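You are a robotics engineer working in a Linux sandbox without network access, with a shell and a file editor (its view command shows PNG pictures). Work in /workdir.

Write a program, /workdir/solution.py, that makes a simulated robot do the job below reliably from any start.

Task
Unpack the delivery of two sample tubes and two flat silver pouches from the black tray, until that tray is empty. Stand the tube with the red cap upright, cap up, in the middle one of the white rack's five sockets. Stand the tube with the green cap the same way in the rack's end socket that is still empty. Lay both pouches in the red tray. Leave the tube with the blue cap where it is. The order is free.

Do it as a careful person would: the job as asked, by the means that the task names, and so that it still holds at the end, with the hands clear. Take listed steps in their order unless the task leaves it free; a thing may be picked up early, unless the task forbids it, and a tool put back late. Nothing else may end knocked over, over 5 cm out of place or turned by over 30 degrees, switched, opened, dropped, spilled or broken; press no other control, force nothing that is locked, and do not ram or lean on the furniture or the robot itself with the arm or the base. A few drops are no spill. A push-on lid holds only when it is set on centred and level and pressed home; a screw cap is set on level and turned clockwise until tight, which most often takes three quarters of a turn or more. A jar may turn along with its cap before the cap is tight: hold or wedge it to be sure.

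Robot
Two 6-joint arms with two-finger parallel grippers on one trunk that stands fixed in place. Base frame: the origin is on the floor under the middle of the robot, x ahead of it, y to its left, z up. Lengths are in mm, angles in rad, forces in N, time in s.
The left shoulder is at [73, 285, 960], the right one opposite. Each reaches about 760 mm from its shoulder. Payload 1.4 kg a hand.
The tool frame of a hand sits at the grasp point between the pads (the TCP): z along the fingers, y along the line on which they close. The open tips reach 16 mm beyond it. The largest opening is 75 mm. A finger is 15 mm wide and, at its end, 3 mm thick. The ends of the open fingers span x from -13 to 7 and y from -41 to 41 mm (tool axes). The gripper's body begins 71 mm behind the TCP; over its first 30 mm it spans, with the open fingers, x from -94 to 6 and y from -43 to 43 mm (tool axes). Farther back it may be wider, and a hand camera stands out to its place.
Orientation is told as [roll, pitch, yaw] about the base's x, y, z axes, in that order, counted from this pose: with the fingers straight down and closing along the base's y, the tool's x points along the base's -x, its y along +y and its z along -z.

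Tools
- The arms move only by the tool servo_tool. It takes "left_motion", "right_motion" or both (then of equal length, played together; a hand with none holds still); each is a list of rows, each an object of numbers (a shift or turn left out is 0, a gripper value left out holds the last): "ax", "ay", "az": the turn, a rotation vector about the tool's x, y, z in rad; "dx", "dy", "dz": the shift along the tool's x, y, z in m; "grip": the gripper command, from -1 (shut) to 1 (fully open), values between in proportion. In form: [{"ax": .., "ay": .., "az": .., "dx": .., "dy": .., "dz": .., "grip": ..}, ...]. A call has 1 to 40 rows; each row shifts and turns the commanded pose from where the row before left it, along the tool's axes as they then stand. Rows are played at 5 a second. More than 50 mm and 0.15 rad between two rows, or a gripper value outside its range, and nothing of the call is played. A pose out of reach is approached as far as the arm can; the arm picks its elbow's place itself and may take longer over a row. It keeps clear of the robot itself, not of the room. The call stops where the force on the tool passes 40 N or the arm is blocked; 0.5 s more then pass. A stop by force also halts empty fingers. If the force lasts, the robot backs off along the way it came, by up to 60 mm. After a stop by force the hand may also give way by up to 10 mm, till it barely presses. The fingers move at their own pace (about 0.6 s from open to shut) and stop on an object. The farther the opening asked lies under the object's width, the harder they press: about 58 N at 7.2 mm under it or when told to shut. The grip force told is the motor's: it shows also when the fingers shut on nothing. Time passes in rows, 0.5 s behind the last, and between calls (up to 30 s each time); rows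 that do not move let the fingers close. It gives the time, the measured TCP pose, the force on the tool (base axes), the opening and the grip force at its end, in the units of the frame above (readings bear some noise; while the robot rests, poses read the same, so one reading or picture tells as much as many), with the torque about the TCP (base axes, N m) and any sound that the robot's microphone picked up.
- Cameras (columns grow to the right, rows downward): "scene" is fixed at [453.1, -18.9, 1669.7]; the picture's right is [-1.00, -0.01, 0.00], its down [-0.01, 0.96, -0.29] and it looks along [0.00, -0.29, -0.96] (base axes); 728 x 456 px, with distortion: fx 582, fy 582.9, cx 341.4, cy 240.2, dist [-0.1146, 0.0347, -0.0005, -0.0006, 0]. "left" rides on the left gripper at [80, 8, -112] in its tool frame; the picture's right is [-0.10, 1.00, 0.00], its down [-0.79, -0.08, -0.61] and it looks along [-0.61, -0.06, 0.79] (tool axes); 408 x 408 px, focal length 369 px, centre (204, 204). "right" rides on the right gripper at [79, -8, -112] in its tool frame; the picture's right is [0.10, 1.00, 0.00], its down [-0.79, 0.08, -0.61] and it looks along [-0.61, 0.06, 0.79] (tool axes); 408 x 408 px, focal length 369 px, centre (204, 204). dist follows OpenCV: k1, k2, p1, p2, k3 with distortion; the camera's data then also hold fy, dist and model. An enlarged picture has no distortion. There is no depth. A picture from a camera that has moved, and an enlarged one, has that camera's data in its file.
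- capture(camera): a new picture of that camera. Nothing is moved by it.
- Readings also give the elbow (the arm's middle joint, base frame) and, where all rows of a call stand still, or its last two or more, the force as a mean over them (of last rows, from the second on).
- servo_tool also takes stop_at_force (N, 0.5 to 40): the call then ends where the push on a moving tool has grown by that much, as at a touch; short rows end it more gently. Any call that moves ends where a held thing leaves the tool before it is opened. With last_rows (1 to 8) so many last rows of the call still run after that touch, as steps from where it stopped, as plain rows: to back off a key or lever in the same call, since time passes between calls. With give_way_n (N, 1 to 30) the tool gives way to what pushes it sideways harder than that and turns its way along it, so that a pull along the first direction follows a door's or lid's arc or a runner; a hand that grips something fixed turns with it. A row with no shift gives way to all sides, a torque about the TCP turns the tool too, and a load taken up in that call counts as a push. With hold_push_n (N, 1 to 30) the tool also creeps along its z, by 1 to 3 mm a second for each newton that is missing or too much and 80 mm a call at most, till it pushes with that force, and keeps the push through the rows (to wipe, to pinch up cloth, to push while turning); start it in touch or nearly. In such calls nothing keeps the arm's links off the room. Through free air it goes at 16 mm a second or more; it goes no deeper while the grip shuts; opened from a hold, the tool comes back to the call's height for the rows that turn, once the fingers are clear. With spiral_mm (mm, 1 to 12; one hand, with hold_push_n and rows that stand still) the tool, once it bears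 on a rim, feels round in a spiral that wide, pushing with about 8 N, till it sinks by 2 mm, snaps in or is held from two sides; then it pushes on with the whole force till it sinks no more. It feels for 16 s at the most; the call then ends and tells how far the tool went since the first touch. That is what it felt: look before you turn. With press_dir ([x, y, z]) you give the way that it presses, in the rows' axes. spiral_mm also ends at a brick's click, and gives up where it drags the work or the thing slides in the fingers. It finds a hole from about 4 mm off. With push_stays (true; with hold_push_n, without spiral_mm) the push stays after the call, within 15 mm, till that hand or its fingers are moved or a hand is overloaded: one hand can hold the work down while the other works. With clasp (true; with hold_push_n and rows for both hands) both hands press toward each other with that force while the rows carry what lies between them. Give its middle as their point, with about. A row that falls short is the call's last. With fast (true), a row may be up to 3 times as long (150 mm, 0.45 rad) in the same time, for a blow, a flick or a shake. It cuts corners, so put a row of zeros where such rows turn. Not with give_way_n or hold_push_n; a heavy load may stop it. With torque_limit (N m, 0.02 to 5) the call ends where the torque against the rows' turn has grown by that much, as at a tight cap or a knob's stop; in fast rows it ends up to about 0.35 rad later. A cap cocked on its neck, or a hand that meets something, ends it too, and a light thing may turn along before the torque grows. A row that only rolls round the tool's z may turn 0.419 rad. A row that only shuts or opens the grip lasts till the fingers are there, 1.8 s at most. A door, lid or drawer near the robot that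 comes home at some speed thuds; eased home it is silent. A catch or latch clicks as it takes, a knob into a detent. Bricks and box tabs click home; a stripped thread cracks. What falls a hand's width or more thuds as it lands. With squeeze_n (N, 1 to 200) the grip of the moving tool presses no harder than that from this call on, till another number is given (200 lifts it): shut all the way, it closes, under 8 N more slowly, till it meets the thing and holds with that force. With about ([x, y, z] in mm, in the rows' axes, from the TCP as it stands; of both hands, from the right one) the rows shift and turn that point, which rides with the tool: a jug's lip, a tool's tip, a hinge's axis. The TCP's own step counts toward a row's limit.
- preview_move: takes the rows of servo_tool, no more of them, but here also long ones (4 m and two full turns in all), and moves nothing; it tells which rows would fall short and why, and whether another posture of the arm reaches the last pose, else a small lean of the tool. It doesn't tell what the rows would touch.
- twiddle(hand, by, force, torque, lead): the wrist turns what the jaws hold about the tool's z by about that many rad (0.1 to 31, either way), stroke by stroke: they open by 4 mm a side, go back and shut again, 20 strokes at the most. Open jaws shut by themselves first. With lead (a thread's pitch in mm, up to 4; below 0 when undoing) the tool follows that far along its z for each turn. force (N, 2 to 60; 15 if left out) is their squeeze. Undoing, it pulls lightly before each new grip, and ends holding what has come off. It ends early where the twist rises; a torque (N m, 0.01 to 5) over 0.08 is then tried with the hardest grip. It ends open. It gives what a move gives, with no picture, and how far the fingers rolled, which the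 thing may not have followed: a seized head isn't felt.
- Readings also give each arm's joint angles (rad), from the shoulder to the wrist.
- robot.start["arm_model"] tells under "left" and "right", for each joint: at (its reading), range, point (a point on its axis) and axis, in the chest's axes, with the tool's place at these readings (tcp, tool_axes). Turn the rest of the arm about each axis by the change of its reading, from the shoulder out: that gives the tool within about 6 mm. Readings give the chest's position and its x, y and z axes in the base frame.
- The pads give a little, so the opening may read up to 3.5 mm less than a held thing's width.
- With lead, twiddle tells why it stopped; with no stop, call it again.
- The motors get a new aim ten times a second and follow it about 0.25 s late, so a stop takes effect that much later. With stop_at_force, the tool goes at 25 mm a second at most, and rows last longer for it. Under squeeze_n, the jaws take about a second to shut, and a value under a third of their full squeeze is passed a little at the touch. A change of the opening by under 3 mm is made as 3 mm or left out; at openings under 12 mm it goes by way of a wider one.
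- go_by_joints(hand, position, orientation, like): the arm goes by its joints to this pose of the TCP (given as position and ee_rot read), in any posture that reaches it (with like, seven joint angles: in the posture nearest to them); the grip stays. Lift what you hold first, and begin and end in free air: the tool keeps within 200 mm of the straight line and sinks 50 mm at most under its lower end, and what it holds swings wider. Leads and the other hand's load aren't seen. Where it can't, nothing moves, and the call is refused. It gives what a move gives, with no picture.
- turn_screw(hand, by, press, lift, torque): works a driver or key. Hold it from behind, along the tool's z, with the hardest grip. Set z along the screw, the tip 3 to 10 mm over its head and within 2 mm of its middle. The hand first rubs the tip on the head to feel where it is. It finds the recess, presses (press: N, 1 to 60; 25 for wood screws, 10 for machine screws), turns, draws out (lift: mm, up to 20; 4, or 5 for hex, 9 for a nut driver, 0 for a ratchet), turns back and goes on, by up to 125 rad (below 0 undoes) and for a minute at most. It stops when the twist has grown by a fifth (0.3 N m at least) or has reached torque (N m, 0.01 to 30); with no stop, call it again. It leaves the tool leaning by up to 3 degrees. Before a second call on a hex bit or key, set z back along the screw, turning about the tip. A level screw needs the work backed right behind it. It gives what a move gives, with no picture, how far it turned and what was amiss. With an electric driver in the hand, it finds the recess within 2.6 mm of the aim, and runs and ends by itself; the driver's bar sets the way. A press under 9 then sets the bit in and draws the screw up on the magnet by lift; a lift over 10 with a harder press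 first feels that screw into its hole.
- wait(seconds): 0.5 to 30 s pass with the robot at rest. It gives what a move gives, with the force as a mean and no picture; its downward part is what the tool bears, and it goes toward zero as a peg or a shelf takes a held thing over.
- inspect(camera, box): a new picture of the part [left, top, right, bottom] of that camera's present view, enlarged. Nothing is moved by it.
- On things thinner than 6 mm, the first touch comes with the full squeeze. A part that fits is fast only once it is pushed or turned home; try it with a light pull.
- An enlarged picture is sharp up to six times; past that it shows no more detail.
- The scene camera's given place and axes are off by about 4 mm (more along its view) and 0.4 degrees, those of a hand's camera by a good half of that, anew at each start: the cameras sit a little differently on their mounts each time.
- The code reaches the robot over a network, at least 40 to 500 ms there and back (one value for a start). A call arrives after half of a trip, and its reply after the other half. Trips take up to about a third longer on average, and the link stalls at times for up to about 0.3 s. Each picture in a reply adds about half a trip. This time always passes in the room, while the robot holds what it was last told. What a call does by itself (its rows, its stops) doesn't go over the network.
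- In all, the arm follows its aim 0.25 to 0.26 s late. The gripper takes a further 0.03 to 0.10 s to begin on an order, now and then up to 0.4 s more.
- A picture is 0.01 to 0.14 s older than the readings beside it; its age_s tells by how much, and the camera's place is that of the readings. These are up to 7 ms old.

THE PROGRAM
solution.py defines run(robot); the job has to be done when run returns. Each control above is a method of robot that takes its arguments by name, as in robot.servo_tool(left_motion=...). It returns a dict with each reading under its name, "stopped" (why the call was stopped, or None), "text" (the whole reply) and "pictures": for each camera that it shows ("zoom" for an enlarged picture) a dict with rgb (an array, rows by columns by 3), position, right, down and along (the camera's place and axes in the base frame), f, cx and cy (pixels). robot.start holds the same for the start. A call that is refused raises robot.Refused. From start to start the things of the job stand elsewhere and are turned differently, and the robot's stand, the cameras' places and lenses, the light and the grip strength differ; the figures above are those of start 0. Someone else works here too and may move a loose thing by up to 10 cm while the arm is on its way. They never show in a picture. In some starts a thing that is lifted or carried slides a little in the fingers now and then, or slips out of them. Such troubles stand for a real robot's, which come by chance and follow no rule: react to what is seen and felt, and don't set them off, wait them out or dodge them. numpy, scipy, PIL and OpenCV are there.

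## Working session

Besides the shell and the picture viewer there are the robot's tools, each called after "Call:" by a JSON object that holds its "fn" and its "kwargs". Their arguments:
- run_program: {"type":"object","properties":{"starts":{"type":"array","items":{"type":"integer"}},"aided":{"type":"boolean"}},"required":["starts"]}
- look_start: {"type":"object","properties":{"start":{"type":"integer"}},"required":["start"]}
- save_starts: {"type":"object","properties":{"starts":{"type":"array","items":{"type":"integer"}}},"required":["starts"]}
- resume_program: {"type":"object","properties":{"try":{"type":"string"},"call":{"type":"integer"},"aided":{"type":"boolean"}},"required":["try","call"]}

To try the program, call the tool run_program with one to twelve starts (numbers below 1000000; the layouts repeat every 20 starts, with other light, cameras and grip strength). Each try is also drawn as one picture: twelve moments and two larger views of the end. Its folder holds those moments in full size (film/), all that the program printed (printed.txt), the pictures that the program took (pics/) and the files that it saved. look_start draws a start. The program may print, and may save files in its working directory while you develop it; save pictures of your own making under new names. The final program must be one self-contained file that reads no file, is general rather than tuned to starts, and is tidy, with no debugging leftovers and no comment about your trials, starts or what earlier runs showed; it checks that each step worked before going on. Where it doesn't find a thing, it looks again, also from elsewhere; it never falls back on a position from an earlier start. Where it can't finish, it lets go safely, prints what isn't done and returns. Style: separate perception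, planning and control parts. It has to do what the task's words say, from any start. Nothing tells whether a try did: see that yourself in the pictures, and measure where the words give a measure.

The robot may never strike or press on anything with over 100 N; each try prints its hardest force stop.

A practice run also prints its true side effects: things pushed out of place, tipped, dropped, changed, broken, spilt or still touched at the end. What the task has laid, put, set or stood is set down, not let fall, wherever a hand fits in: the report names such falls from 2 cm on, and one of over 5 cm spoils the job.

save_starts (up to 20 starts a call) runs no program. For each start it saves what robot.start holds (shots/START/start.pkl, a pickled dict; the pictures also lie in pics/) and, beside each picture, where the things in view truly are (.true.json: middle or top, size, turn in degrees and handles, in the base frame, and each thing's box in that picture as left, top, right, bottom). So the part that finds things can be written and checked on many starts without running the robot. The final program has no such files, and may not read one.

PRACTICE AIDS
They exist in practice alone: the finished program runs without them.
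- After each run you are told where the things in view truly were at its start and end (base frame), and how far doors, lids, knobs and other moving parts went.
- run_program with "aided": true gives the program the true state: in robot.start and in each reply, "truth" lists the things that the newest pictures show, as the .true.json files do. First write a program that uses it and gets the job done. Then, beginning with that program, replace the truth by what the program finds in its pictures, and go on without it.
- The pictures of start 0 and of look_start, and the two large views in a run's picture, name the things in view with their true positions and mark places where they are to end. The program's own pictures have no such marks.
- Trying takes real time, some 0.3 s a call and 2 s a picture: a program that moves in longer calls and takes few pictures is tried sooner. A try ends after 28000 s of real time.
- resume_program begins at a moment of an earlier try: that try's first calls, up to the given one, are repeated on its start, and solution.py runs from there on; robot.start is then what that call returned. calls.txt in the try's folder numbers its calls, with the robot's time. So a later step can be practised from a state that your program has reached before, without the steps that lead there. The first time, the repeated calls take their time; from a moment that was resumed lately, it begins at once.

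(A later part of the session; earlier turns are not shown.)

View /tmp/m0.png

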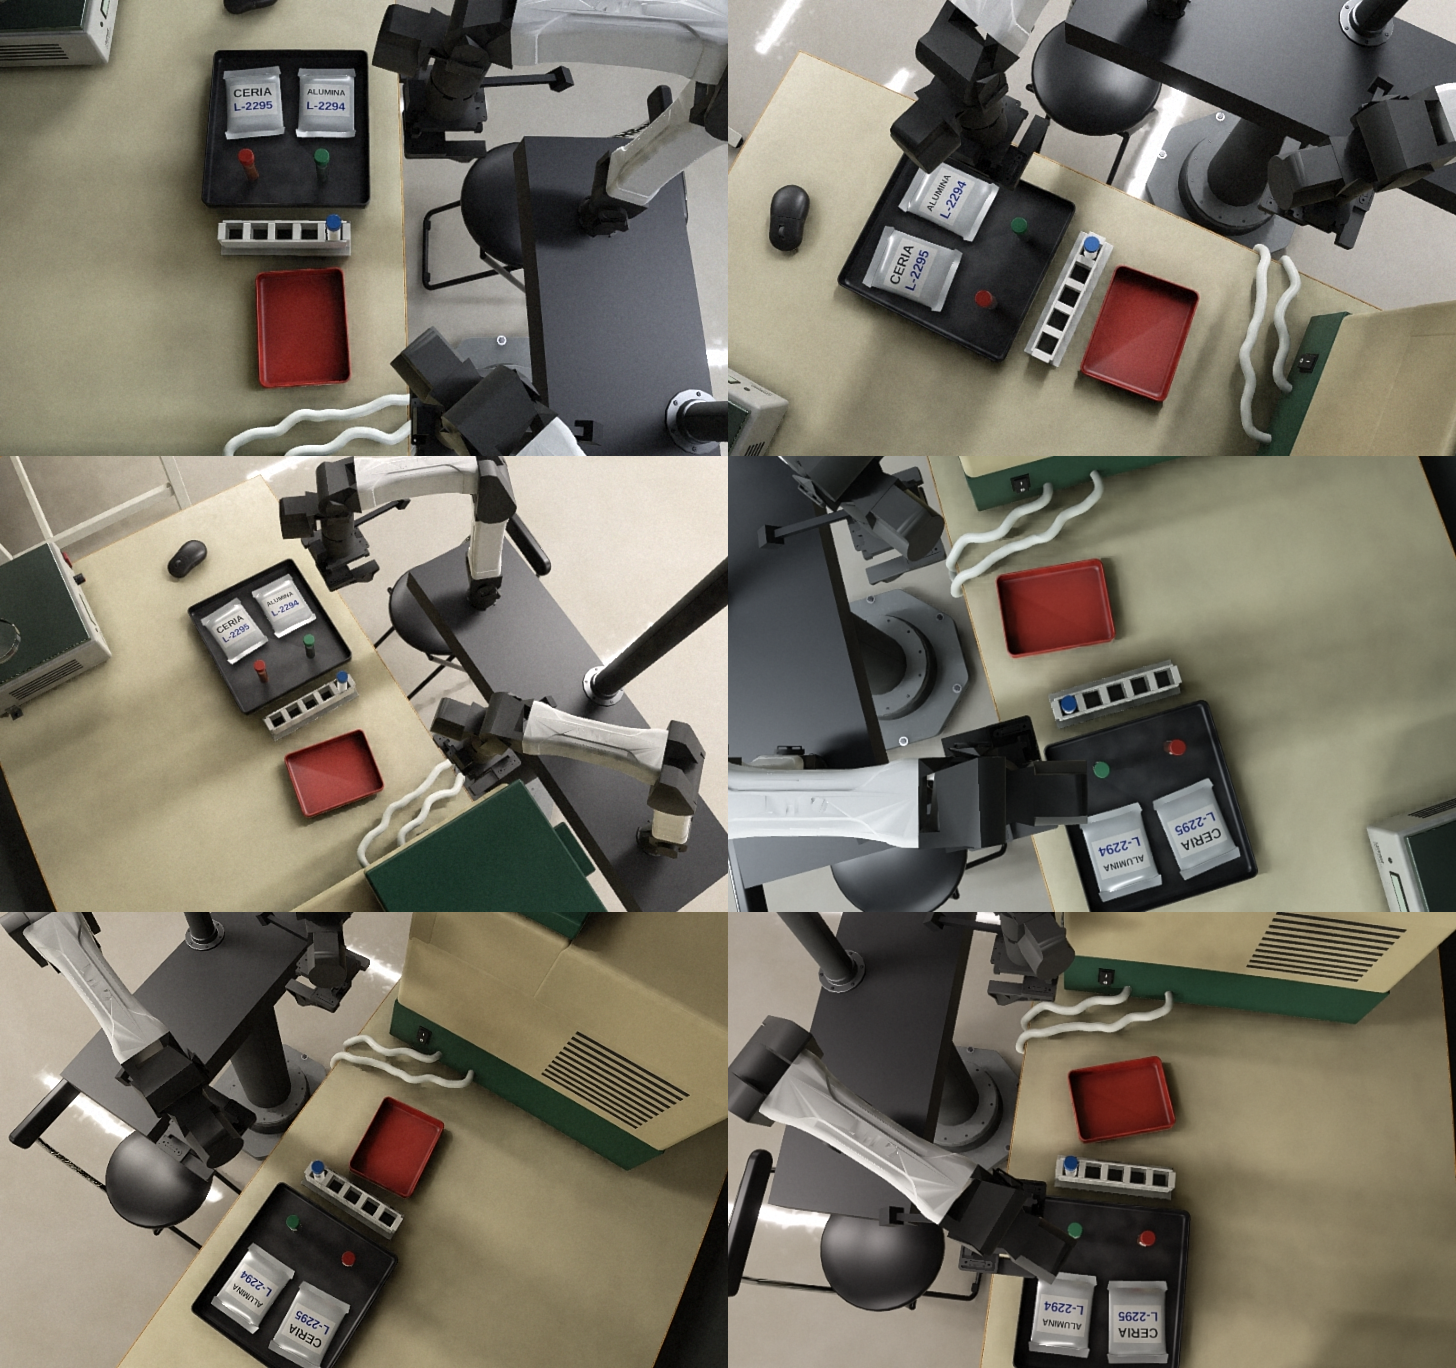

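View /tmp/m1.png

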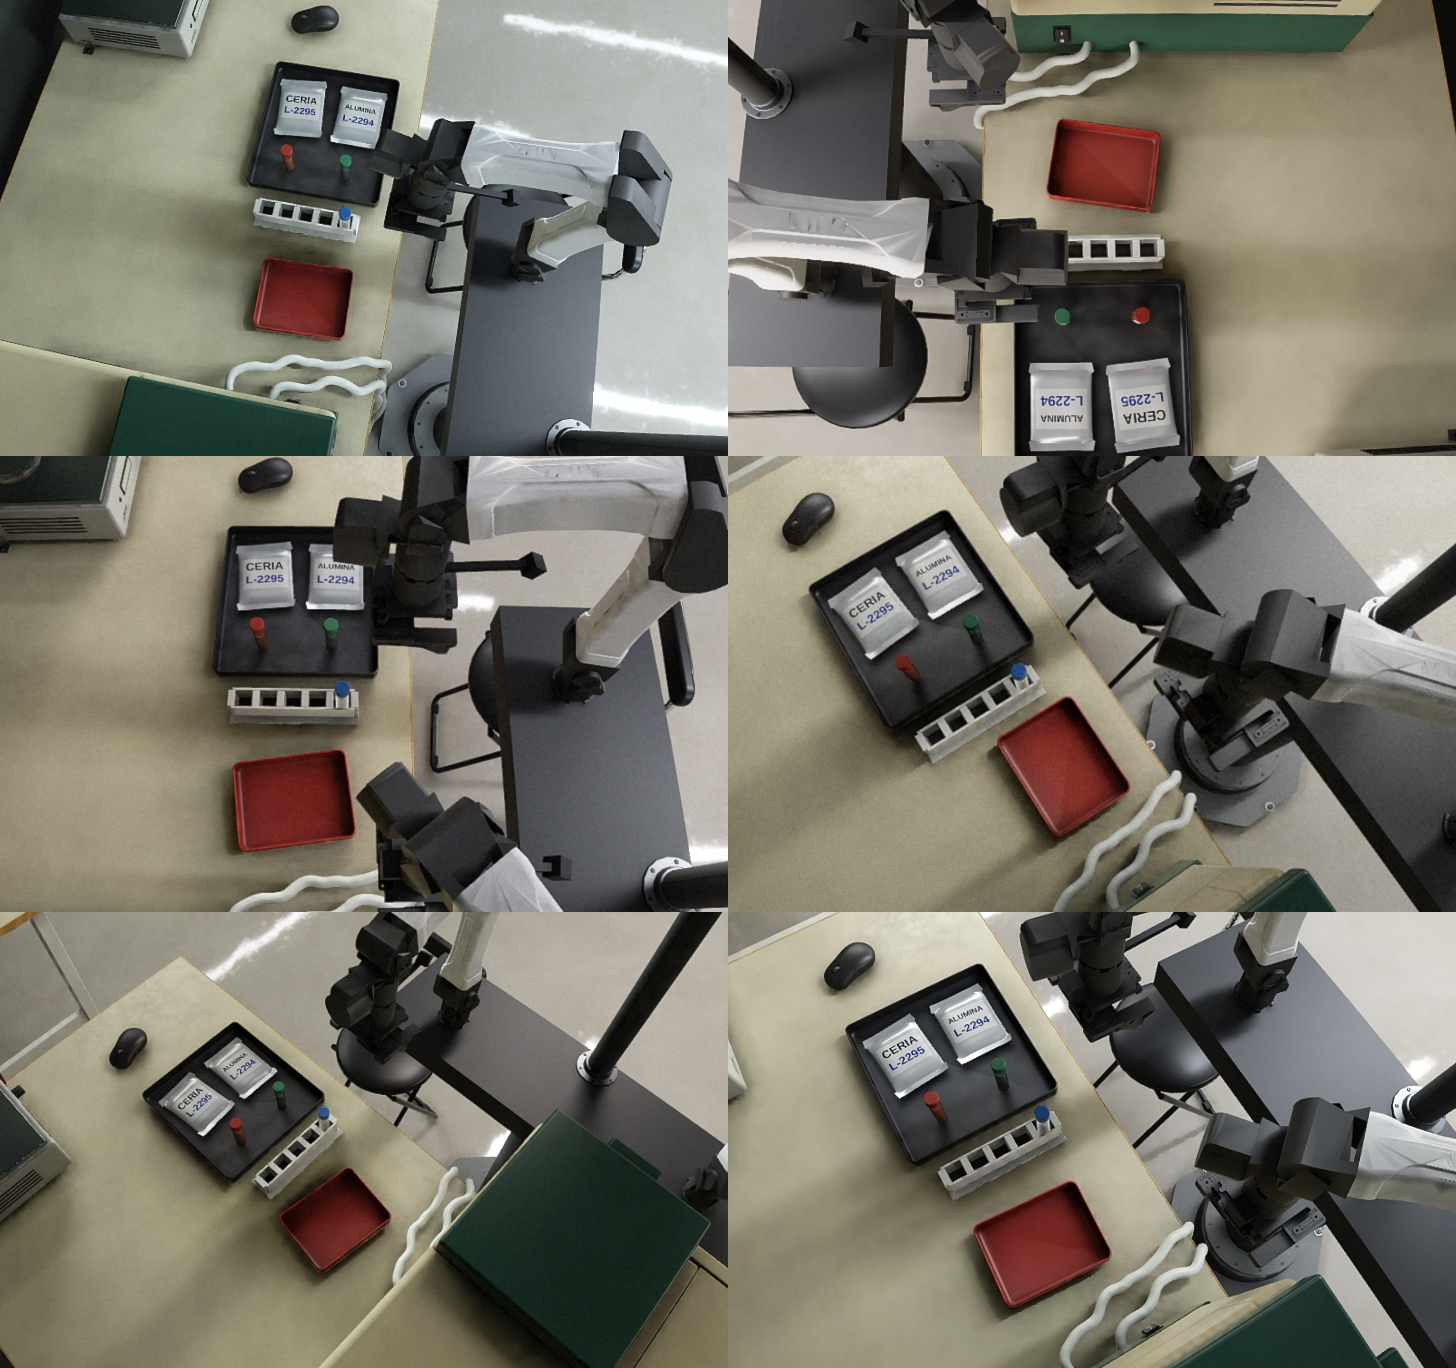

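View /tmp/m2.png

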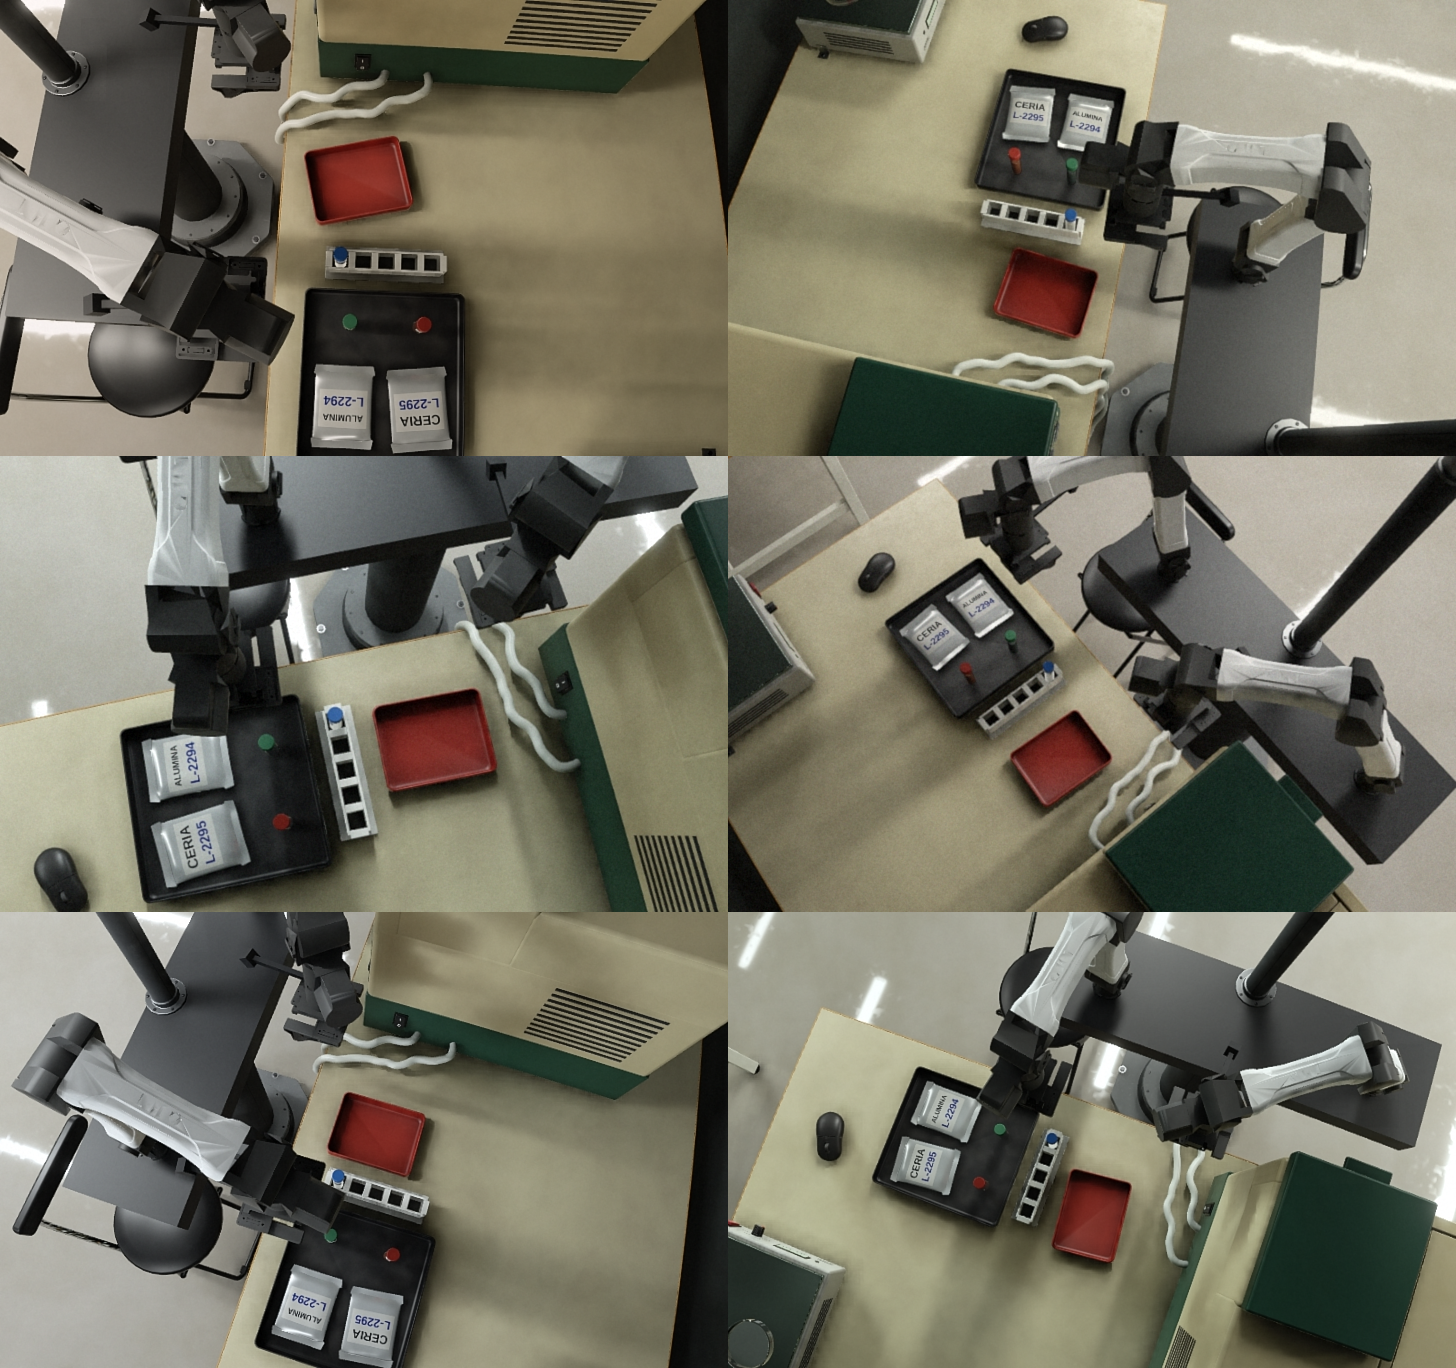

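```bash
cd /workdir; python3 -c "
import json,os,pickle,numpy as np
for i in range(20):
    if not os.path.exists(f'shots/{i}'): continue
    t=json.load(open(f'shots/{i}/pics/000_scene.true.json'))['things']
    s=pickle.load(open(f'shots/{i}/start.pkl','rb'))
    print('==',i, 'cam',s['pictures']['scene']['position'],'L',s['left_position'],'R',s['right_position'],'chest',s['chest position'])
    for x in t:
        if 'hose' in x['name'] or 'switch' in x['name'] or 'socket' in x['name']: continue
        if 'pouch' in x['name']:
            c=np.array(x['corners']); d=c[1]-c[0];e=c[2]-c[1]
            print('   ',x['name'],x['centre'],round(np.linalg.norm(d)),round(np.linalg.norm(e)),round(np.degrees(np.arctan2(d[1],d[0]))),x['top_z'])
        else: print('   ',x['name'],x.get('centre'),x.get('size'),x.get('yaw'),x.get('tilt'))
"
```

```text
== 0 cam [ 453.1  -18.9 1669.7] L [274.3, -10.1, 937.2] R [284.0, -380.3, 965.6] chest [0.0, -0.1, 960.2]
    suspension tube [600.0, -410.0, 786.0] [22.0, 22.0, 85.0] 0.0 0
    suspension tube [480.0, -410.0, 786.0] [22.0, 22.0, 85.0] 0.0 0
    sample pouch [475.0, -550.0, 750.0] 99 138 180 756.0
    tested tray [508.0, -150.0, 755.0] [180.0, 140.0, 30.0] 94.0 0
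    sample pouch [605.0, -550.0, 750.0] 99 138 -174 756.0
    suspension tube [460.0, -300.0, 787.0] [22.0, 22.0, 85.0] 0.0 0
    tube rack [540.0, -300.0, 760.0] [214.0, 60.0, 40.0] 0.0 0
    accessory tray [540.0, -500.0, 754.0] [280.0, 300.0, 28.0] 0.0 0
== 1 cam [ 613.1 -207.3 1673.9] L [273.4, -13.4, 938.2] R [379.3, -413.0, 936.0] chest [0.0, 0.1, 959.8]
    suspension tube [600.0, -360.0, 786.0] [22.0, 22.0, 85.0] 0.0 0
    suspension tube [480.0, -360.0, 786.0] [22.0, 22.0, 85.0] 0.0 0
    sample pouch [475.0, -500.0, 750.0] 99 138 180 756.0
    tested tray [543.0, -127.0, 755.0] [180.0, 140.0, 30.0] 5.0 0
    sample pouch [605.0, -500.0, 750.0] 99 138 -174 756.0
    suspension tube [460.0, -250.0, 787.0] [22.0, 22.0, 85.0] 0.0 0
    accessory tray [540.0, -450.0, 754.0] [280.0, 300.0, 28.0] 0.0 0
    tube rack [540.0, -250.0, 760.0] [214.0, 60.0, 40.0] 0.0 0
    computer mouse [620.0, -730.0, 759.0] [63.0, 112.0, 38.0] -70.0 0
    particle sizer bath lid [521.0, 238.0, 1197.0] None None None
== 2 cam [ 639.    85.6 1973.8] L [268.7, -8.2, 933.6] R [295.1, -435.8, 1001.9] chest [0.1, -0.1, 960.0]
    suspension tube [550.0, -410.0, 786.0] [22.0, 22.0, 85.0] 0.0 0
    suspension tube [430.0, -410.0, 786.0] [22.0, 22.0, 85.0] 0.0 0
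    sample pouch [425.0, -550.0, 750.0] 99 138 180 756.0
    tested tray [520.0, -143.0, 755.0] [180.0, 140.0, 30.0] -10.0 0
    sample pouch [555.0, -550.0, 750.0] 99 138 -174 756.0
    suspension tube [410.0, -300.0, 787.0] [22.0, 22.0, 85.0] 0.0 0
    accessory tray [490.0, -500.0, 754.0] [280.0, 300.0, 28.0] 0.0 0
    tube rack [490.0, -300.0, 760.0] [214.0, 60.0, 40.0] 0.0 0
    particle sizer bath lid [471.0, 188.0, 1197.0] None None None
== 3 cam [ 434.5 -367.9 1707.1] L [270.3, -37.3, 964.0] R [315.4, -378.3, 1010.3] chest [-0.1, 0.1, 960.0]
    suspension tube [600.0, -410.0, 786.0] [22.0, 22.0, 85.0] 0.0 0
    suspension tube [480.0, -410.0, 786.0] [22.0, 22.0, 85.0] 0.0 0
    sample pouch [475.0, -550.0, 750.0] 99 138 180 756.0
    tested tray [484.0, -137.0, 755.0] [180.0, 140.0, 30.0] 174.0 0
    sample pouch [605.0, -550.0, 750.0] 99 138 -174 756.0
    particle sizer drain key [402.0, 105.0, 925.0] None None None
    suspension tube [460.0, -300.0, 787.0] [22.0, 22.0, 85.0] 0.0 0
    tube rack [540.0, -300.0, 760.0] [214.0, 60.0, 40.0] 0.0 0
    accessory tray [540.0, -500.0, 754.0] [280.0, 300.0, 28.0] 0.0 0
== 4 cam [ 630.  -483.7 1657.2] L [270.4, -34.0, 938.5] R [277.1, -383.9, 936.1] chest [0.0, 0.1, 959.9]
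    suspension tube [600.0, -410.0, 786.0] [22.0, 22.0, 85.0] 0.0 0
    suspension tube [480.0, -410.0, 786.0] [22.0, 22.0, 85.0] 0.0 0
    sample pouch [475.0, -550.0, 750.0] 99 138 180 756.0
    tested tray [558.0, -160.0, 755.0] [180.0, 140.0, 30.0] -85.0 0
    sample pouch [605.0, -550.0, 750.0] 99 138 -174 756.0
    suspension tube [460.0, -300.0, 787.0] [22.0, 22.0, 85.0] 0.0 0
    tube rack [540.0, -300.0, 760.0] [214.0, 60.0, 40.0] 0.0 0
    accessory tray [540.0, -500.0, 754.0] [280.0, 300.0, 28.0] 0.0 0
    particle sizer bath lid [521.0, 188.0, 1197.0] None None None
== 5 cam [ 432.6 -478.3 1679.9] L [271.8, -33.7, 938.9] R [290.2, -432.9, 936.3] chest [-0.1, -0.0, 960.1]
    suspension tube [550.0, -410.0, 786.0] [22.0, 22.0, 85.0] 0.0 0
    suspension tube [430.0, -410.0, 786.0] [22.0, 22.0, 85.0] 0.0 0
    sample pouch [425.0, -550.0, 750.0] 99 138 180 756.0
    tested tray [487.0, -155.0, 755.0] [180.0, 140.0, 30.0] -163.0 0
    sample pouch [555.0, -550.0, 750.0] 99 138 -174 756.0
    particle sizer drain key [352.0, 105.0, 925.0] None None None
    suspension tube [410.0, -300.0, 787.0] [22.0, 22.0, 85.0] 0.0 0
    accessory tray [490.0, -500.0, 754.0] [280.0, 300.0, 28.0] 0.0 0
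    tube rack [490.0, -300.0, 760.0] [214.0, 60.0, 40.0] 0.0 0
== 6 cam [ 342.6   21.3 1881. ] L [293.5, 377.8, 1034.4] R [243.4, -336.1, 935.6] chest [0.1, 0.0, 959.8]
    suspension tube [550.0, -460.0, 786.0] [22.0, 22.0, 85.0] 0.0 0
    suspension tube [430.0, -460.0, 786.0] [22.0, 22.0, 85.0] 0.0 0
    sample pouch [425.0, -600.0, 750.0] 99 138 180 756.0
    tested tray [461.0, -185.0, 755.0] [180.0, 140.0, 30.0] -178.0 0
    sample pouch [555.0, -600.0, 750.0] 99 138 -174 756.0
    particle sizer cell door [369.0, 372.0, 962.0] None None None
    suspension tube [410.0, -350.0, 787.0] [22.0, 22.0, 85.0] 0.0 0
    particle sizer run key [352.0, 96.0, 925.0] None None None
    tube rack [490.0, -350.0, 760.0] [214.0, 60.0, 40.0] 0.0 0
    particle sizer bath lid [471.0, 138.0, 1197.0] None None None
    particle sizer drain key [352.0, 55.0, 925.0] None None None
    accessory tray [490.0, -550.0, 754.0] [280.0, 300.0, 28.0] 0.0 0
== 7 cam [ 445.2 -408.  1681.1] L [267.9, -30.7, 938.8] R [313.6, -315.1, 936.1] chest [-0.1, -0.0, 959.9]
    suspension tube [550.0, -360.0, 786.0] [22.0, 22.0, 85.0] 0.0 0
    suspension tube [430.0, -360.0, 786.0] [22.0, 22.0, 85.0] 0.0 0
    sample pouch [425.0, -500.0, 750.0] 99 138 180 756.0
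    tested tray [502.0, -102.0, 755.0] [180.0, 140.0, 30.0] -9.0 0
    sample pouch [555.0, -500.0, 750.0] 99 138 -174 756.0
    suspension tube [410.0, -250.0, 787.0] [22.0, 22.0, 85.0] 0.0 0
    tube rack [490.0, -250.0, 760.0] [214.0, 60.0, 40.0] 0.0 0
    accessory tray [490.0, -450.0, 754.0] [280.0, 300.0, 28.0] 0.0 0
== 8 cam [ 399.9   32.8 1652.8] L [273.3, -19.8, 938.2] R [278.7, -336.6, 982.0] chest [0.0, 0.1, 960.1]
    suspension tube [550.0, -410.0, 786.0] [22.0, 22.0, 85.0] 0.0 0
    suspension tube [430.0, -410.0, 786.0] [22.0, 22.0, 85.0] 0.0 0
    sample pouch [425.0, -550.0, 750.0] 99 138 180 756.0
    tested tray [483.0, -139.0, 755.0] [180.0, 140.0, 30.0] -171.0 0
    sample pouch [555.0, -550.0, 750.0] 99 138 -174 756.0
    suspension tube [410.0, -300.0, 787.0] [22.0, 22.0, 85.0] 0.0 0
    tube rack [490.0, -300.0, 760.0] [214.0, 60.0, 40.0] 0.0 0
    accessory tray [490.0, -500.0, 754.0] [280.0, 300.0, 28.0] 0.0 0
== 9 cam [ 547.3   16.2 1653.5] L [274.3, -21.5, 972.1] R [274.8, -313.9, 935.6] chest [0.1, -0.1, 959.9]
    suspension tube [600.0, -360.0, 786.0] [22.0, 22.0, 85.0] 0.0 0
    suspension tube [480.0, -360.0, 786.0] [22.0, 22.0, 85.0] 0.0 0
    sample pouch [475.0, -500.0, 750.0] 99 138 180 756.0
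    tested tray [476.0, -104.0, 755.0] [180.0, 140.0, 30.0] 90.0 0
    sample pouch [605.0, -500.0, 750.0] 99 138 -174 756.0
    suspension tube [460.0, -250.0, 787.0] [22.0, 22.0, 85.0] 0.0 0
    tube rack [540.0, -250.0, 760.0] [214.0, 60.0, 40.0] 0.0 0
    accessory tray [540.0, -450.0, 754.0] [280.0, 300.0, 28.0] 0.0 0
    particle sizer bath lid [521.0, 238.0, 1197.0] None None None
== 10 cam [ 818.2   82.  1845.6] L [237.5, 461.3, 977.0] R [269.2, -316.5, 980.6] chest [0.0, -0.1, 960.1]
    suspension tube [550.0, -460.0, 786.0] [22.0, 22.0, 85.0] 0.0 0
    suspension tube [430.0, -460.0, 786.0] [22.0, 22.0, 85.0] 0.0 0
    sample pouch [425.0, -600.0, 750.0] 99 138 180 756.0
    tested tray [539.0, -194.0, 755.0] [180.0, 140.0, 30.0] -8.0 0
    sample pouch [555.0, -600.0, 750.0] 99 138 -174 756.0
    particle sizer cell door [369.0, 372.0, 962.0] None None None
    suspension tube [410.0, -350.0, 787.0] [22.0, 22.0, 85.0] 0.0 0
    tube rack [490.0, -350.0, 760.0] [214.0, 60.0, 40.0] 0.0 0
    accessory tray [490.0, -550.0, 754.0] [280.0, 300.0, 28.0] 0.0 0
== 12 cam [ 591.7   19.7 1640.7] L [271.6, -11.5, 938.7] R [289.1, -353.9, 936.0] chest [-0.2, 0.1, 960.0]
    suspension tube [600.0, -410.0, 786.0] [22.0, 22.0, 85.0] 0.0 0
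    suspension tube [480.0, -410.0, 786.0] [22.0, 22.0, 85.0] 0.0 0
    sample pouch [475.0, -550.0, 750.0] 99 138 180 756.0
    tested tray [554.0, -135.0, 755.0] [180.0, 140.0, 30.0] 176.0 0
    sample pouch [605.0, -550.0, 750.0] 99 138 -174 756.0
    suspension tube [460.0, -300.0, 787.0] [22.0, 22.0, 85.0] 0.0 0
    tube rack [540.0, -300.0, 760.0] [214.0, 60.0, 40.0] 0.0 0
    accessory tray [540.0, -500.0, 754.0] [280.0, 300.0, 28.0] 0.0 0
    particle sizer bath lid [521.0, 188.0, 1197.0] None None None
== 13 cam [ 464.7 -469.4 1685.6] L [271.2, -30.1, 937.4] R [277.8, -417.1, 984.7] chest [-0.1, 0.1, 960.1]
    suspension tube [600.0, -410.0, 786.0] [22.0, 22.0, 85.0] 0.0 0
    suspension tube [480.0, -410.0, 786.0] [22.0, 22.0, 85.0] 0.0 0
    sample pouch [475.0, -550.0, 750.0] 99 138 180 756.0
    tested tray [485.0, -147.0, 755.0] [180.0, 140.0, 30.0] 13.0 0
    sample pouch [605.0, -550.0, 750.0] 99 138 -174 756.0
    particle sizer drain key [402.0, 105.0, 925.0] None None None
    suspension tube [460.0, -300.0, 787.0] [22.0, 22.0, 85.0] 0.0 0
    accessory tray [540.0, -500.0, 754.0] [280.0, 300.0, 28.0] 0.0 0
    tube rack [540.0, -300.0, 760.0] [214.0, 60.0, 40.0] 0.0 0
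== 14 cam [ 331.2   57.3 1885. ] L [308.4, 301.7, 1148.3] R [243.6, -309.3, 968.8] chest [-0.1, -0.2, 960.0]
    suspension tube [550.0, -460.0, 786.0] [22.0, 22.0, 85.0] 0.0 0
    suspension tube [430.0, -460.0, 786.0] [22.0, 22.0, 85.0] 0.0 0
    sample pouch [425.0, -600.0, 750.0] 99 138 180 756.0
    tested tray [429.0, -204.0, 755.0] [180.0, 140.0, 30.0] 174.0 0
    sample pouch [555.0, -600.0, 750.0] 99 138 -174 756.0
    particle sizer cell door [369.0, 372.0, 962.0] None None None
    particle sizer bath lid [471.0, 138.0, 1197.0] None None None
    suspension tube [410.0, -350.0, 787.0] [22.0, 22.0, 85.0] 0.0 0
    particle sizer run key [352.0, 96.0, 925.0] None None None
    tube rack [490.0, -350.0, 760.0] [214.0, 60.0, 40.0] 0.0 0
    particle sizer drain key [352.0, 55.0, 925.0] None None None
    accessory tray [490.0, -550.0, 754.0] [280.0, 300.0, 28.0] 0.0 0
== 15 cam [ 580.  -273.1 1684.2] L [272.9, -0.7, 938.8] R [318.1, -374.6, 936.8] chest [-0.0, 0.2, 959.9]
    suspension tube [550.0, -360.0, 786.0] [22.0, 22.0, 85.0] 0.0 0
    suspension tube [430.0, -360.0, 786.0] [22.0, 22.0, 85.0] 0.0 0
    sample pouch [425.0, -500.0, 750.0] 99 138 180 756.0
    tested tray [470.0, -100.0, 755.0] [180.0, 140.0, 30.0] 89.0 0
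    sample pouch [555.0, -500.0, 750.0] 99 138 -174 756.0
    suspension tube [410.0, -250.0, 787.0] [22.0, 22.0, 85.0] 0.0 0
    accessory tray [490.0, -450.0, 754.0] [280.0, 300.0, 28.0] 0.0 0
    tube rack [490.0, -250.0, 760.0] [214.0, 60.0, 40.0] 0.0 0
    particle sizer bath lid [471.0, 238.0, 1197.0] None None None
== 16 cam [ 649.3   72.  1980.2] L [269.8, -45.4, 938.6] R [307.0, -452.5, 990.7] chest [0.0, -0.1, 959.8]
    suspension tube [550.0, -410.0, 786.0] [22.0, 22.0, 85.0] 0.0 0
    suspension tube [430.0, -410.0, 786.0] [22.0, 22.0, 85.0] 0.0 0
    sample pouch [425.0, -550.0, 750.0] 99 138 180 756.0
    tested tray [503.0, -141.0, 755.0] [180.0, 140.0, 30.0] 177.0 0
    sample pouch [555.0, -550.0, 750.0] 99 138 -174 756.0
    suspension tube [410.0, -300.0, 787.0] [22.0, 22.0, 85.0] 0.0 0
    accessory tray [490.0, -500.0, 754.0] [280.0, 300.0, 28.0] 0.0 0
    tube rack [490.0, -300.0, 760.0] [214.0, 60.0, 40.0] 0.0 0
    particle sizer bath lid [471.0, 188.0, 1197.0] None None None
== 17 cam [ 465.9 -424.4 1673.1] L [270.7, -8.9, 938.6] R [305.5, -335.9, 936.2] chest [-0.2, -0.0, 959.9]
    suspension tube [550.0, -360.0, 786.0] [22.0, 22.0, 85.0] 0.0 0
    suspension tube [430.0, -360.0, 786.0] [22.0, 22.0, 85.0] 0.0 0
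    sample pouch [425.0, -500.0, 750.0] 99 138 180 756.0
    tested tray [455.0, -127.0, 755.0] [180.0, 140.0, 30.0] 180.0 0
    sample pouch [555.0, -500.0, 750.0] 99 138 -174 756.0
    suspension tube [410.0, -250.0, 787.0] [22.0, 22.0, 85.0] 0.0 0
    tube rack [490.0, -250.0, 760.0] [214.0, 60.0, 40.0] 0.0 0
    accessory tray [490.0, -450.0, 754.0] [280.0, 300.0, 28.0] 0.0 0
    particle sizer bath lid [471.0, 238.0, 1197.0] None None None
== 18 cam [ 564.6 -205.5 2033.4] L [266.5, -47.1, 938.5] R [310.2, -355.2, 985.1] chest [0.2, -0.1, 960.0]
    suspension tube [550.0, -410.0, 786.0] [22.0, 22.0, 85.0] 0.0 0
    suspension tube [430.0, -410.0, 786.0] [22.0, 22.0, 85.0] 0.0 0
    sample pouch [425.0, -550.0, 750.0] 99 138 180 756.0
    tested tray [530.0, -164.0, 755.0] [180.0, 140.0, 30.0] 6.0 0
    sample pouch [555.0, -550.0, 750.0] 99 138 -174 756.0
    suspension tube [410.0, -300.0, 787.0] [22.0, 22.0, 85.0] 0.0 0
    tube rack [490.0, -300.0, 760.0] [214.0, 60.0, 40.0] 0.0 0
    accessory tray [490.0, -500.0, 754.0] [280.0, 300.0, 28.0] 0.0 0
    particle sizer bath lid [471.0, 188.0, 1197.0] None None None
== 19 cam [ 461.2 -338.4 1708.7] L [274.7, -9.1, 937.0] R [309.6, -432.4, 936.8] chest [-0.0, 0.0, 959.9]
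    suspension tube [600.0, -410.0, 786.0] [22.0, 22.0, 85.0] 0.0 0
    suspension tube [480.0, -410.0, 786.0] [22.0, 22.0, 85.0] 0.0 0
    sample pouch [475.0, -550.0, 750.0] 99 138 180 756.0
    tested tray [513.0, -158.0, 755.0] [180.0, 140.0, 30.0] 21.0 0
    sample pouch [605.0, -550.0, 750.0] 99 138 -174 756.0
    particle sizer drain key [402.0, 105.0, 925.0] None None None
    suspension tube [460.0, -300.0, 787.0] [22.0, 22.0, 85.0] 0.0 0
    accessory tray [540.0, -500.0, 754.0] [280.0, 300.0, 28.0] 0.0 0
    tube rack [540.0, -300.0, 760.0] [214.0, 60.0, 40.0] 0.0 0
```

```bash
mkdir -p /workdir/dev; cd /workdir; cat > dev/base0.py <<'EOF'
import numpy as np, cv2, pickle, json
from scipy.spatial.transform import Rotation as Rot
np.set_printoptions(precision=2, suppress=True, linewidth=200)
R0 = np.diag([-1., 1., -1.])
def rot(r=0,p=0,y=0):
    return Rot.from_euler('xyz',[r,p,y]).as_matrix() @ R0
def rpy(R):
    return Rot.from_matrix(R @ R0).as_euler('xyz')
class Arm:
    def __init__(s, robot, side='right'):
        s.robot=robot; s.side=side; s.last=robot.start
        s.p,s.R=s.pose()
        s.n=0
    def pose(s):
        return np.array(s.last[s.side+'_position']), rot(*s.last[s.side+'_ee_rot'])
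    def rows(s,p0,R0_,p,R,step=40,astep=0.12,grip=None,n=None):
        d=np.linalg.norm(p-p0); rv=Rot.from_matrix(R0_.T@R).as_rotvec()
        n=n or max(1,int(np.ceil(max(d/step,np.linalg.norm(rv)/astep))))
        out=[]; Rc=R0_.copy()
        for i in range(n):
            t=Rc.T@(p-p0)/n/1000; a=rv/n
            r=dict(dx=t[0],dy=t[1],dz=t[2],ax=a[0],ay=a[1],az=a[2])
            r={k:float(v) for k,v in r.items()}
            if grip is not None: r['grip']=grip
            out.append(r); Rc=Rc@Rot.from_rotvec(a).as_matrix()
        return out
    def servo(s,rows,**kw):
        s.last=s.robot.servo_tool(**{s.side+'_motion':rows},**kw); return s.last
    def say(s,tag=''):
        l=s.last;k=s.side
        print(tag,'t',l['clock'],'p',l[k+'_position'],'rpy',np.degrees(l[k+'_ee_rot']),'F',l[k+'_wrist_force'],'w',l[k+'_gripper_width'],'g',l[k+'_grasp_force'],'stop',l['stopped'])
    def go(s,p,R=None,grip=None,step=40,astep=.12,**kw):
        p=np.array(p,float); p0,Rm=s.pose()
        if R is None: R=Rm
        s.servo(s.rows(p0,Rm,p,R,step,astep,grip),**kw)
        s.say('go %s'%p)
EOF
cat > dev/e1.py <<'EOF'
def run(robot):
    a=Arm(robot)
    for box in ([200,40,380,153],[200,130,380,270]):
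        r=robot.inspect(camera='scene',box=box); print(r['text'], r['pictures']['zoom']['rgb'].shape)
    a.go([400,-480,960],rot()); print(a.last['text']); print(a.last.keys(), a.last['pictures'].keys())
    for i in range(3):
        a.servo([{}]); a.say('zero')
    for i in range(5):
        a.servo([{'dx':0.002}]); a.say('dx2')
    for i in range(5):
        a.servo([{'dx':-0.002}]); a.say('dx-2')
    for i in range(3):
        a.servo([{'dz':-0.004}]); a.say('dz-4')
    a.go([475,-550,860],rot()); robot.capture(camera='right')
    a.go([475,-550,800],rot()); robot.capture(camera='right')
    a.go([475,-550,900],rot()); 
    a.go([475,-560,880],rot(0,0,-1.57)); robot.capture(camera='right')
    a.go([475,-560,790],rot(0,0,-1.57)); robot.capture(camera='right')
    a.go([475,-560,900],rot(0,0,-1.57));
    a.go([520,-300,900],rot(0,0,0)); robot.capture(camera='right')
    a.go([540,-300,860],rot(0,0,0)); robot.capture(camera='right')
    r=robot.capture(camera='scene')
    print(r['truth'])
EOF
cat dev/base0.py dev/e1.py > solution.py
```

```text
(no output)
```

Call:
{"fn": "run_program", "kwargs": {"starts": [0], "aided": true}}

```text
start 0: the program ran to its end; ended at 32 s after 34 calls; force stops 0; side effects: none; picture: runs/002_start0/film.png
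truly, at the start (base frame, mm): suspension tube middle [600.0, -410.0, 786.0], turned 0.0 degrees; tube rack third socket top [540.0, -300.0, 745.0], turned 0.0 degrees; suspension tube middle [480.0, -410.0, 786.0], turned 0.0 degrees; tube rack fifth socket top [620.0, -300.0, 745.0], turned 0.0 degrees; sample pouch middle [475.0, -550.0, 750.0]; tested tray middle [508.0, -150.0, 755.0], turned 94.0 degrees; sample pouch middle [605.0, -550.0, 750.0]; particle sizer power switch middle [485.0, 60.0, 820.0], turned to 7.0 degrees (shut -7.0, open 7.0); suspension tube middle [460.0, -300.0, 787.0], turned 0.0 degrees; waste hose middle [405.0, 66.0, 641.0]; tube rack middle [540.0, -300.0, 760.0], turned 0.0 degrees; accessory tray middle [540.0, -500.0, 754.0], turned 0.0 degrees; supply hose middle [382.0, 175.0, 609.0]
truly, at the end (base frame, mm): suspension tube middle [600.0, -410.0, 786.0], turned 0.0 degrees; tube rack third socket top [540.0, -300.0, 745.0], turned 0.0 degrees; suspension tube middle [480.0, -410.0, 786.0], turned 0.0 degrees; tube rack fifth socket top [620.0, -300.0, 745.0], turned 0.0 degrees; sample pouch middle [475.0, -550.0, 750.0]; tested tray middle [508.0, -150.0, 755.0], turned 94.0 degrees; sample pouch middle [605.0, -550.0, 750.0]; suspension tube middle [460.0, -300.0, 787.0], turned 0.0 degrees; tube rack middle [540.0, -300.0, 760.0], turned 0.0 degrees; accessory tray middle [540.0, -500.0, 754.0], turned 0.0 degrees; particle sizer power switch middle [485.0, 60.0, 820.0], turned to 7.0 degrees (shut -7.0, open 7.0); waste hose middle [405.0, 66.0, 641.0]; supply hose middle [382.0, 175.0, 609.0]
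truly, parts that move: particle sizer power switch turns from -7 (shut) to 7 (open) degrees: 7 at the start, 7 to 7 on the way, 7 at the end
ne
go [ 475. -560.  790.] t 24.6 p [476.4, -559.8, 788.5] rpy [  0.69  -0.34 -90.18] F [4.1, -3.4, -3.1] w 75.0 g 0.0 stop None
go [ 475. -560.  900.] t 26.3 p [476.6, -559.6, 874.5] rpy [  0.92  -0.52 -90.18] F [-4.9, 2.9, -0.1] w 75.0 g 0.0 stop None
go [ 520. -300.  900.] t 29.7 p [520.8, -313.4, 898.2] rpy [-0.4  -1.32 -4.13] F [7.5, -0.2, 1.5] w 75.0 g 0.0 stop None
go [ 540. -300.  860.] t 31.0 p [529.3, -308.9, 884.4] rpy [-0.29 -1.89 -2.23] F [7.8, -0.7, 1.7] w 75.0 g 0.0 stop None
[{'name': 'suspension tube', 'centre': [600.0, -410.0, 786.0], 'size': [22.0, 22.0, 85.0], 'yaw': 0.0, 'tilt': 0, 'foot_top_z': [744.0, 829.0]}, {'name': 'tube rack third socket', 'top': [540.0, -300.0, 745.0], 'size': [28.0, 28.0], 'yaw': 0.0}, {'name': 'suspension tube', 'centre': [480.0, -410.0, 786.0], 'size': [22.0, 22.0, 85.0], 'yaw': 0.0, 'tilt': 0, 'foot_top_z': [744.0, 829.0]}, {'name': 'tube rack fifth socket', 'top': [620.0, -300.0, 745.0], 'size': [28.0, 28.0], 'yaw': 0.0}, {'name': 'sample pouch', 'centre': [475.0, -550.0, 750.0], 'corners': [[525.0, -481.0, 754.0], [426.0, -481.0, 754.0], [425.0, -619.0, 754.0], [524.0, -619.0, 753.0]], 'top_z': 756.0}, {'name': 'tested tray', 'centre': [508.0, -150.0, 755.0], 'size': [180.0, 140.0, 30.0], 'yaw': 94.0, 'tilt': 0, 'foot_top_z': [740.0, 770.0]}, {'name': 'sample pouch', 'centre': [605.0, -550.0, 750.0], 'corners': [[647.0, -476.0, 753.0], [549.0, -487.0, 754.0], [563.0, -624.0, 754.0], [661.0, -614.0, 753.0]], 'top_z': 756.0}, {'name': 'suspension tube', 'centre': [460.0, -300.0, 787.0], 'size': [22.0, 22.0, 85.0], 'yaw': 0.0, 'tilt': 0, 'foot_top_z': [745.0, 830.0]}, {'name': 'tube rack',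 'centre': [540.0, -300.0, 760.0], 'size': [214.0, 60.0, 40.0], 'yaw': 0.0, 'tilt': 0, 'foot_top_z': [740.0, 780.0]}, {'name': 'accessory tray', 'centre': [540.0, -500.0, 754.0], 'size': [280.0, 300.0, 28.0], 'yaw': 0.0, 'tilt': 0, 'foot_top_z': [740.0, 768.0]}, {'name': 'particle sizer power switch', 'centre': [485.0, 60.0, 820.0], 'handles': [[485.0, 54.0, 807.0]], 'moves': 'turns', 'axis': [-1.0, 0.0, 0.0], 'pivot': [485.0, 60.0, 820.0], 'now': 7.0, 'shut_open': [-7.0, 7.0]}, {'name': 'waste hose', 'centre': [405.0, 66.0, 641.0], 'corners': [[390.0, 289.0, 423.0], [316.0, 33.0, 586.0], [326.0, -45.0, 710.0], [614.0, 45.0, 785.0]], 'top_z': 785.0}, {'name': 'supply hose', 'centre': [382.0, 175.0, 609.0], 'corners': [[401.0, 485.0, 423.0], [400.0, 485.0, 404.0], [333.0, -4.0, 736.0], [526.0, 45.0, 785.0]], 'top_z': 785.0}]
```

```bash
cd /workdir; ls runs runs/002_start0 runs/002_start0/*/; cut -c1-250 runs/002_start0/printed.txt | head -70; head -5 runs/002_start0/calls.txt | cut -c1-300
```

```text
runs:
002_start0

runs/002_start0:
calls.txt
film
film.png
pics
printed.txt
solution.py

runs/002_start0/film/:
00_0s.png
01_5s.png
02_5s.png
03_11s.png
04_16s.png
05_16s.png
06_21s.png
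07_21s.png
08_30s.png
09_31s.png
10_31s.png
11_32s.png

runs/002_start0/pics/:
000_left.json
000_left.png
000_right.json
000_right.png
000_scene.json
000_scene.png
001_zoom.json
001_zoom.png
002_zoom.json
002_zoom.png
024_right.json
024_right.png
026_right.json
026_right.png
030_right.json
030_right.png
032_right.json
032_right.png
036_right.json
036_right.png
038_right.json
038_right.png
039_scene.json
039_scene.png
3.90 times; it has an f, cx and cy of its own (453, 728, 3)
3.21 times; it has an f, cx and cy of its own (453, 728, 3)
go [ 400. -480.  960.] t 2.0 p [399.5, -476.6, 962.5] rpy [ 0.11 -0.29  0.11] F [-8.1, 3.5, -2.8] w 75.0 g 0.0 stop None
clock: 2.0
left_position: [274.4, -10.0, 937.2]
left_ee_rot: [-0.002, -0.011, -0.002]
left_wrist_force: [-0.7, -0.1, -1.7]
left_torque: [0.0, -0.01, 0.0]
left_gripper_width: 75.0
left_grasp_force: 0.1
left_joint angles: [0.878, 0.513, 0.0, 1.346, 1.274, 1.576, 0.878]
left_elbow: [154.8, 184.9, 1190.0]
right_position: [399.5, -476.6, 962.5]
right_ee_rot: [0.002, -0.005, 0.002]
right_wrist_force: [-8.1, 3.5, -2.8]
right_torque: [0.01, -0.03, 0.0]
right_gripper_width: 75.0
right_grasp_force: 0.0
right_joint angles: [-0.433, 0.606, 0.0, 1.101, 1.431, 1.567, -0.435]
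right_elbow: [215.1, -371.0, 1177.2]
right joints allow a turn about the tool's z of: [2.618, -1.571]
chest position: [0.0, -0.1, 960.2]
chest axes: [[1.0, 0.0, 0.0], [0.0, 1.0, 0.0], [0.0, 0.0, 1.0]]
dict_keys(['stopped', 'text', 'clock', 'left_position', 'left_ee_rot', 'left_wrist_force', 'left_torque', 'left_gripper_width', 'left_grasp_force', 'left_joint angles', 'left_elbow', 'right_position', 'right_ee_rot', 'right_wrist_force', 'right_torqu
zero t 2.9 p [400.8, -477.3, 962.7] rpy [ 0.   -0.29  0.11] F [-5.0, 3.3, -2.0] w 75.0 g 0.2 stop None
zero t 3.7 p [400.8, -477.3, 962.7] rpy [ 0.   -0.29  0.11] F [-4.6, 2.1, -1.8] w 75.0 g 0.1 stop None
zero t 4.6 p [400.8, -477.3, 962.7] rpy [ 0.   -0.29  0.11] F [-4.3, 3.0, -1.7] w 75.0 g 0.1 stop None
dx2 t 5.4 p [400.6, -477.7, 962.8] rpy [ 0.   -0.4   0.11] F [2.8, -0.1, 1.3] w 75.0 g 0.2 stop None
dx2 t 6.3 p [397.9, -477.1, 960.0] rpy [0.29 0.29 0.  ] F [2.8, -1.3, 2.2] w 75.0 g 0.1 stop None
dx2 t 7.2 p [395.3, -477.1, 957.0] rpy [0.52 0.8  0.  ] F [5.4, -1.2, 1.1] w 75.0 g 0.0 stop None
dx2 t 8.1 p [393.7, -478.3, 956.9] rpy [0.52 0.8  0.  ] F [1.6, 0.4, 0.2] w 75.0 g 0.1 stop None
dx2 t 8.9 p [391.2, -478.0, 957.5] rpy [0.52 0.8  0.  ] F [9.2, -3.9, 2.6] w 75.0 g 0.1 stop None
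dx-2 t 9.8 p [391.2, -477.8, 957.1] rpy [0.63 0.8  0.  ] F [1.0, 0.2, -0.1] w 75.0 g 0.1 stop None
dx-2 t 10.6 p [392.6, -478.0, 958.2] rpy [0.4  0.57 0.11] F [-3.2, 0.9, -2.4] w 75.0 g 0.0 stop None
dx-2 t 11.5 p [395.2, -478.3, 960.4] rpy [0.17 0.   0.17] F [-2.1, 1.7, -1.3] w 75.0 g 0.0 stop None
dx-2 t 12.3 p [397.1, -479.2, 961.1] rpy [ 0.11 -0.23  0.23] F [-4.4, 2.1, -2.5] w 75.0 g 0.0 stop None
dx-2 t 13.2 p [399.5, -479.9, 961.1] rpy [ 0.11 -0.23  0.23] F [-9.6, 3.9, -3.5] w 75.0 g 0.1 stop None
dz-4 t 14.1 p [399.7, -480.0, 963.8] rpy [ 0.11 -0.11  0.23] F [-5.8, 2.8, -2.2] w 75.0 g 0.0 stop None
dz-4 t 14.9 p [399.9, -480.2, 969.0] rpy [ 0.11 -0.23  0.23] F [-9.7, 4.1, -3.3] w 75.0 g 0.0 stop None
dz-4 t 15.8 p [399.4, -479.7, 972.3] rpy [ 0.11 -0.11  0.23] F [-3.2, 1.2, -1.2] w 75.0 g 0.1 stop None
go [ 475. -550.  860.] t 17.2 p [465.7, -541.2, 862.8] rpy [ 0.57  0.97 -0.11] F [0.3, 0.0, 1.0] w 75.0 g 0.0 stop None
go [ 475. -550.  800.] t 18.5 p [481.8, -552.3, 812.4] rpy [-1.03 -1.6  -0.23] F [-4.2, 2.2, 0.2] w 75.0 g 0.0 stop None
go [ 475. -550.  900.] t 20.1 p [482.2, -552.5, 847.6] rpy [-1.32 -2.18 -0.23] F [-2.6, 1.1, 2.2] w 75.0 g 0.0 stop None
go [ 475. -560.  880.] t 21.3 p [467.2, -547.3, 830.6] rpy [  0.29   1.6  -10.37] F [3.0, -1.6, -2.2] w 75.0 g 0.1 stop None
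go [ 475. -560.  790.] t 24.6 p [476.4, -559.8, 788.5] rpy [  0.69  -0.34 -90.18] F [4.1, -3.4, -3.1] w 75.0 g 0.0 stop None
go [ 475. -560.  900.] t 26.3 p [476.6, -559.6, 874.5] rpy [  0.92  -0.52 -90.18] F [-4.9, 2.9, -0.1] w 75.0 g 0.0 stop None
go [ 520. -300.  900.] t 29.7 p [520.8, -313.4, 898.2] rpy [-0.4  -1.32 -4.13] F [7.5, -0.2, 1.5] w 75.0 g 0.0 stop None
go [ 540. -300.  860.] t 31.0 p [529.3, -308.9, 884.4] rpy [-0.29 -1.89 -2.23] F [7.8, -0.7, 1.7] w 75.0 g 0.0 stop None
[{'name': 'suspension tube', 'centre': [600.0, -410.0, 786.0], 'size': [22.0, 22.0, 85.0], 'yaw': 0.0, 'tilt': 0, 'foot_top_z': [744.0, 829.0]}, {'name': 'tube rack third socket', 'top': [540.0, -300.0, 745.0], 'size': [28.0, 28.0], 'yaw': 0.0}, {'na
1 0.1 s inspect
2 0.4 s inspect
3 2.0 s servo_tool
4 2.9 s servo_tool
5 3.7 s servo_tool
```

```bash
cd /workdir; cat > dev/mont.py <<'EOF'
import sys
from PIL import Image, ImageDraw
out=sys.argv[1]; cols=int(sys.argv[2]); sc=float(sys.argv[3]); fs=sys.argv[4:]
ims=[Image.open(f).convert('RGB') for f in fs]
w=int(max(i.width for i in ims)*sc); h=int(max(i.height for i in ims)*sc)
W=Image.new('RGB',(w*cols,h*((len(ims)+cols-1)//cols)))
for k,(i,f) in enumerate(zip(ims,fs)):
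    i=i.resize((int(i.width*sc),int(i.height*sc)),Image.LANCZOS)
    d=ImageDraw.Draw(i); d.text((3,3),'/'.join(f.split('/')[-3:]).replace('pics/','').replace('.png',''),fill=(255,255,0))
    W.paste(i,((k%cols)*w,(k//cols)*h))
W.save(out)
EOF
P=runs/002_start0/pics; python3 dev/mont.py /tmp/a.png 2 1 $P/00[12]_zoom.png; python3 dev/mont.py /tmp/b.png 3 1 $P/0[23]*_right.png
```

```text
(no output)
```

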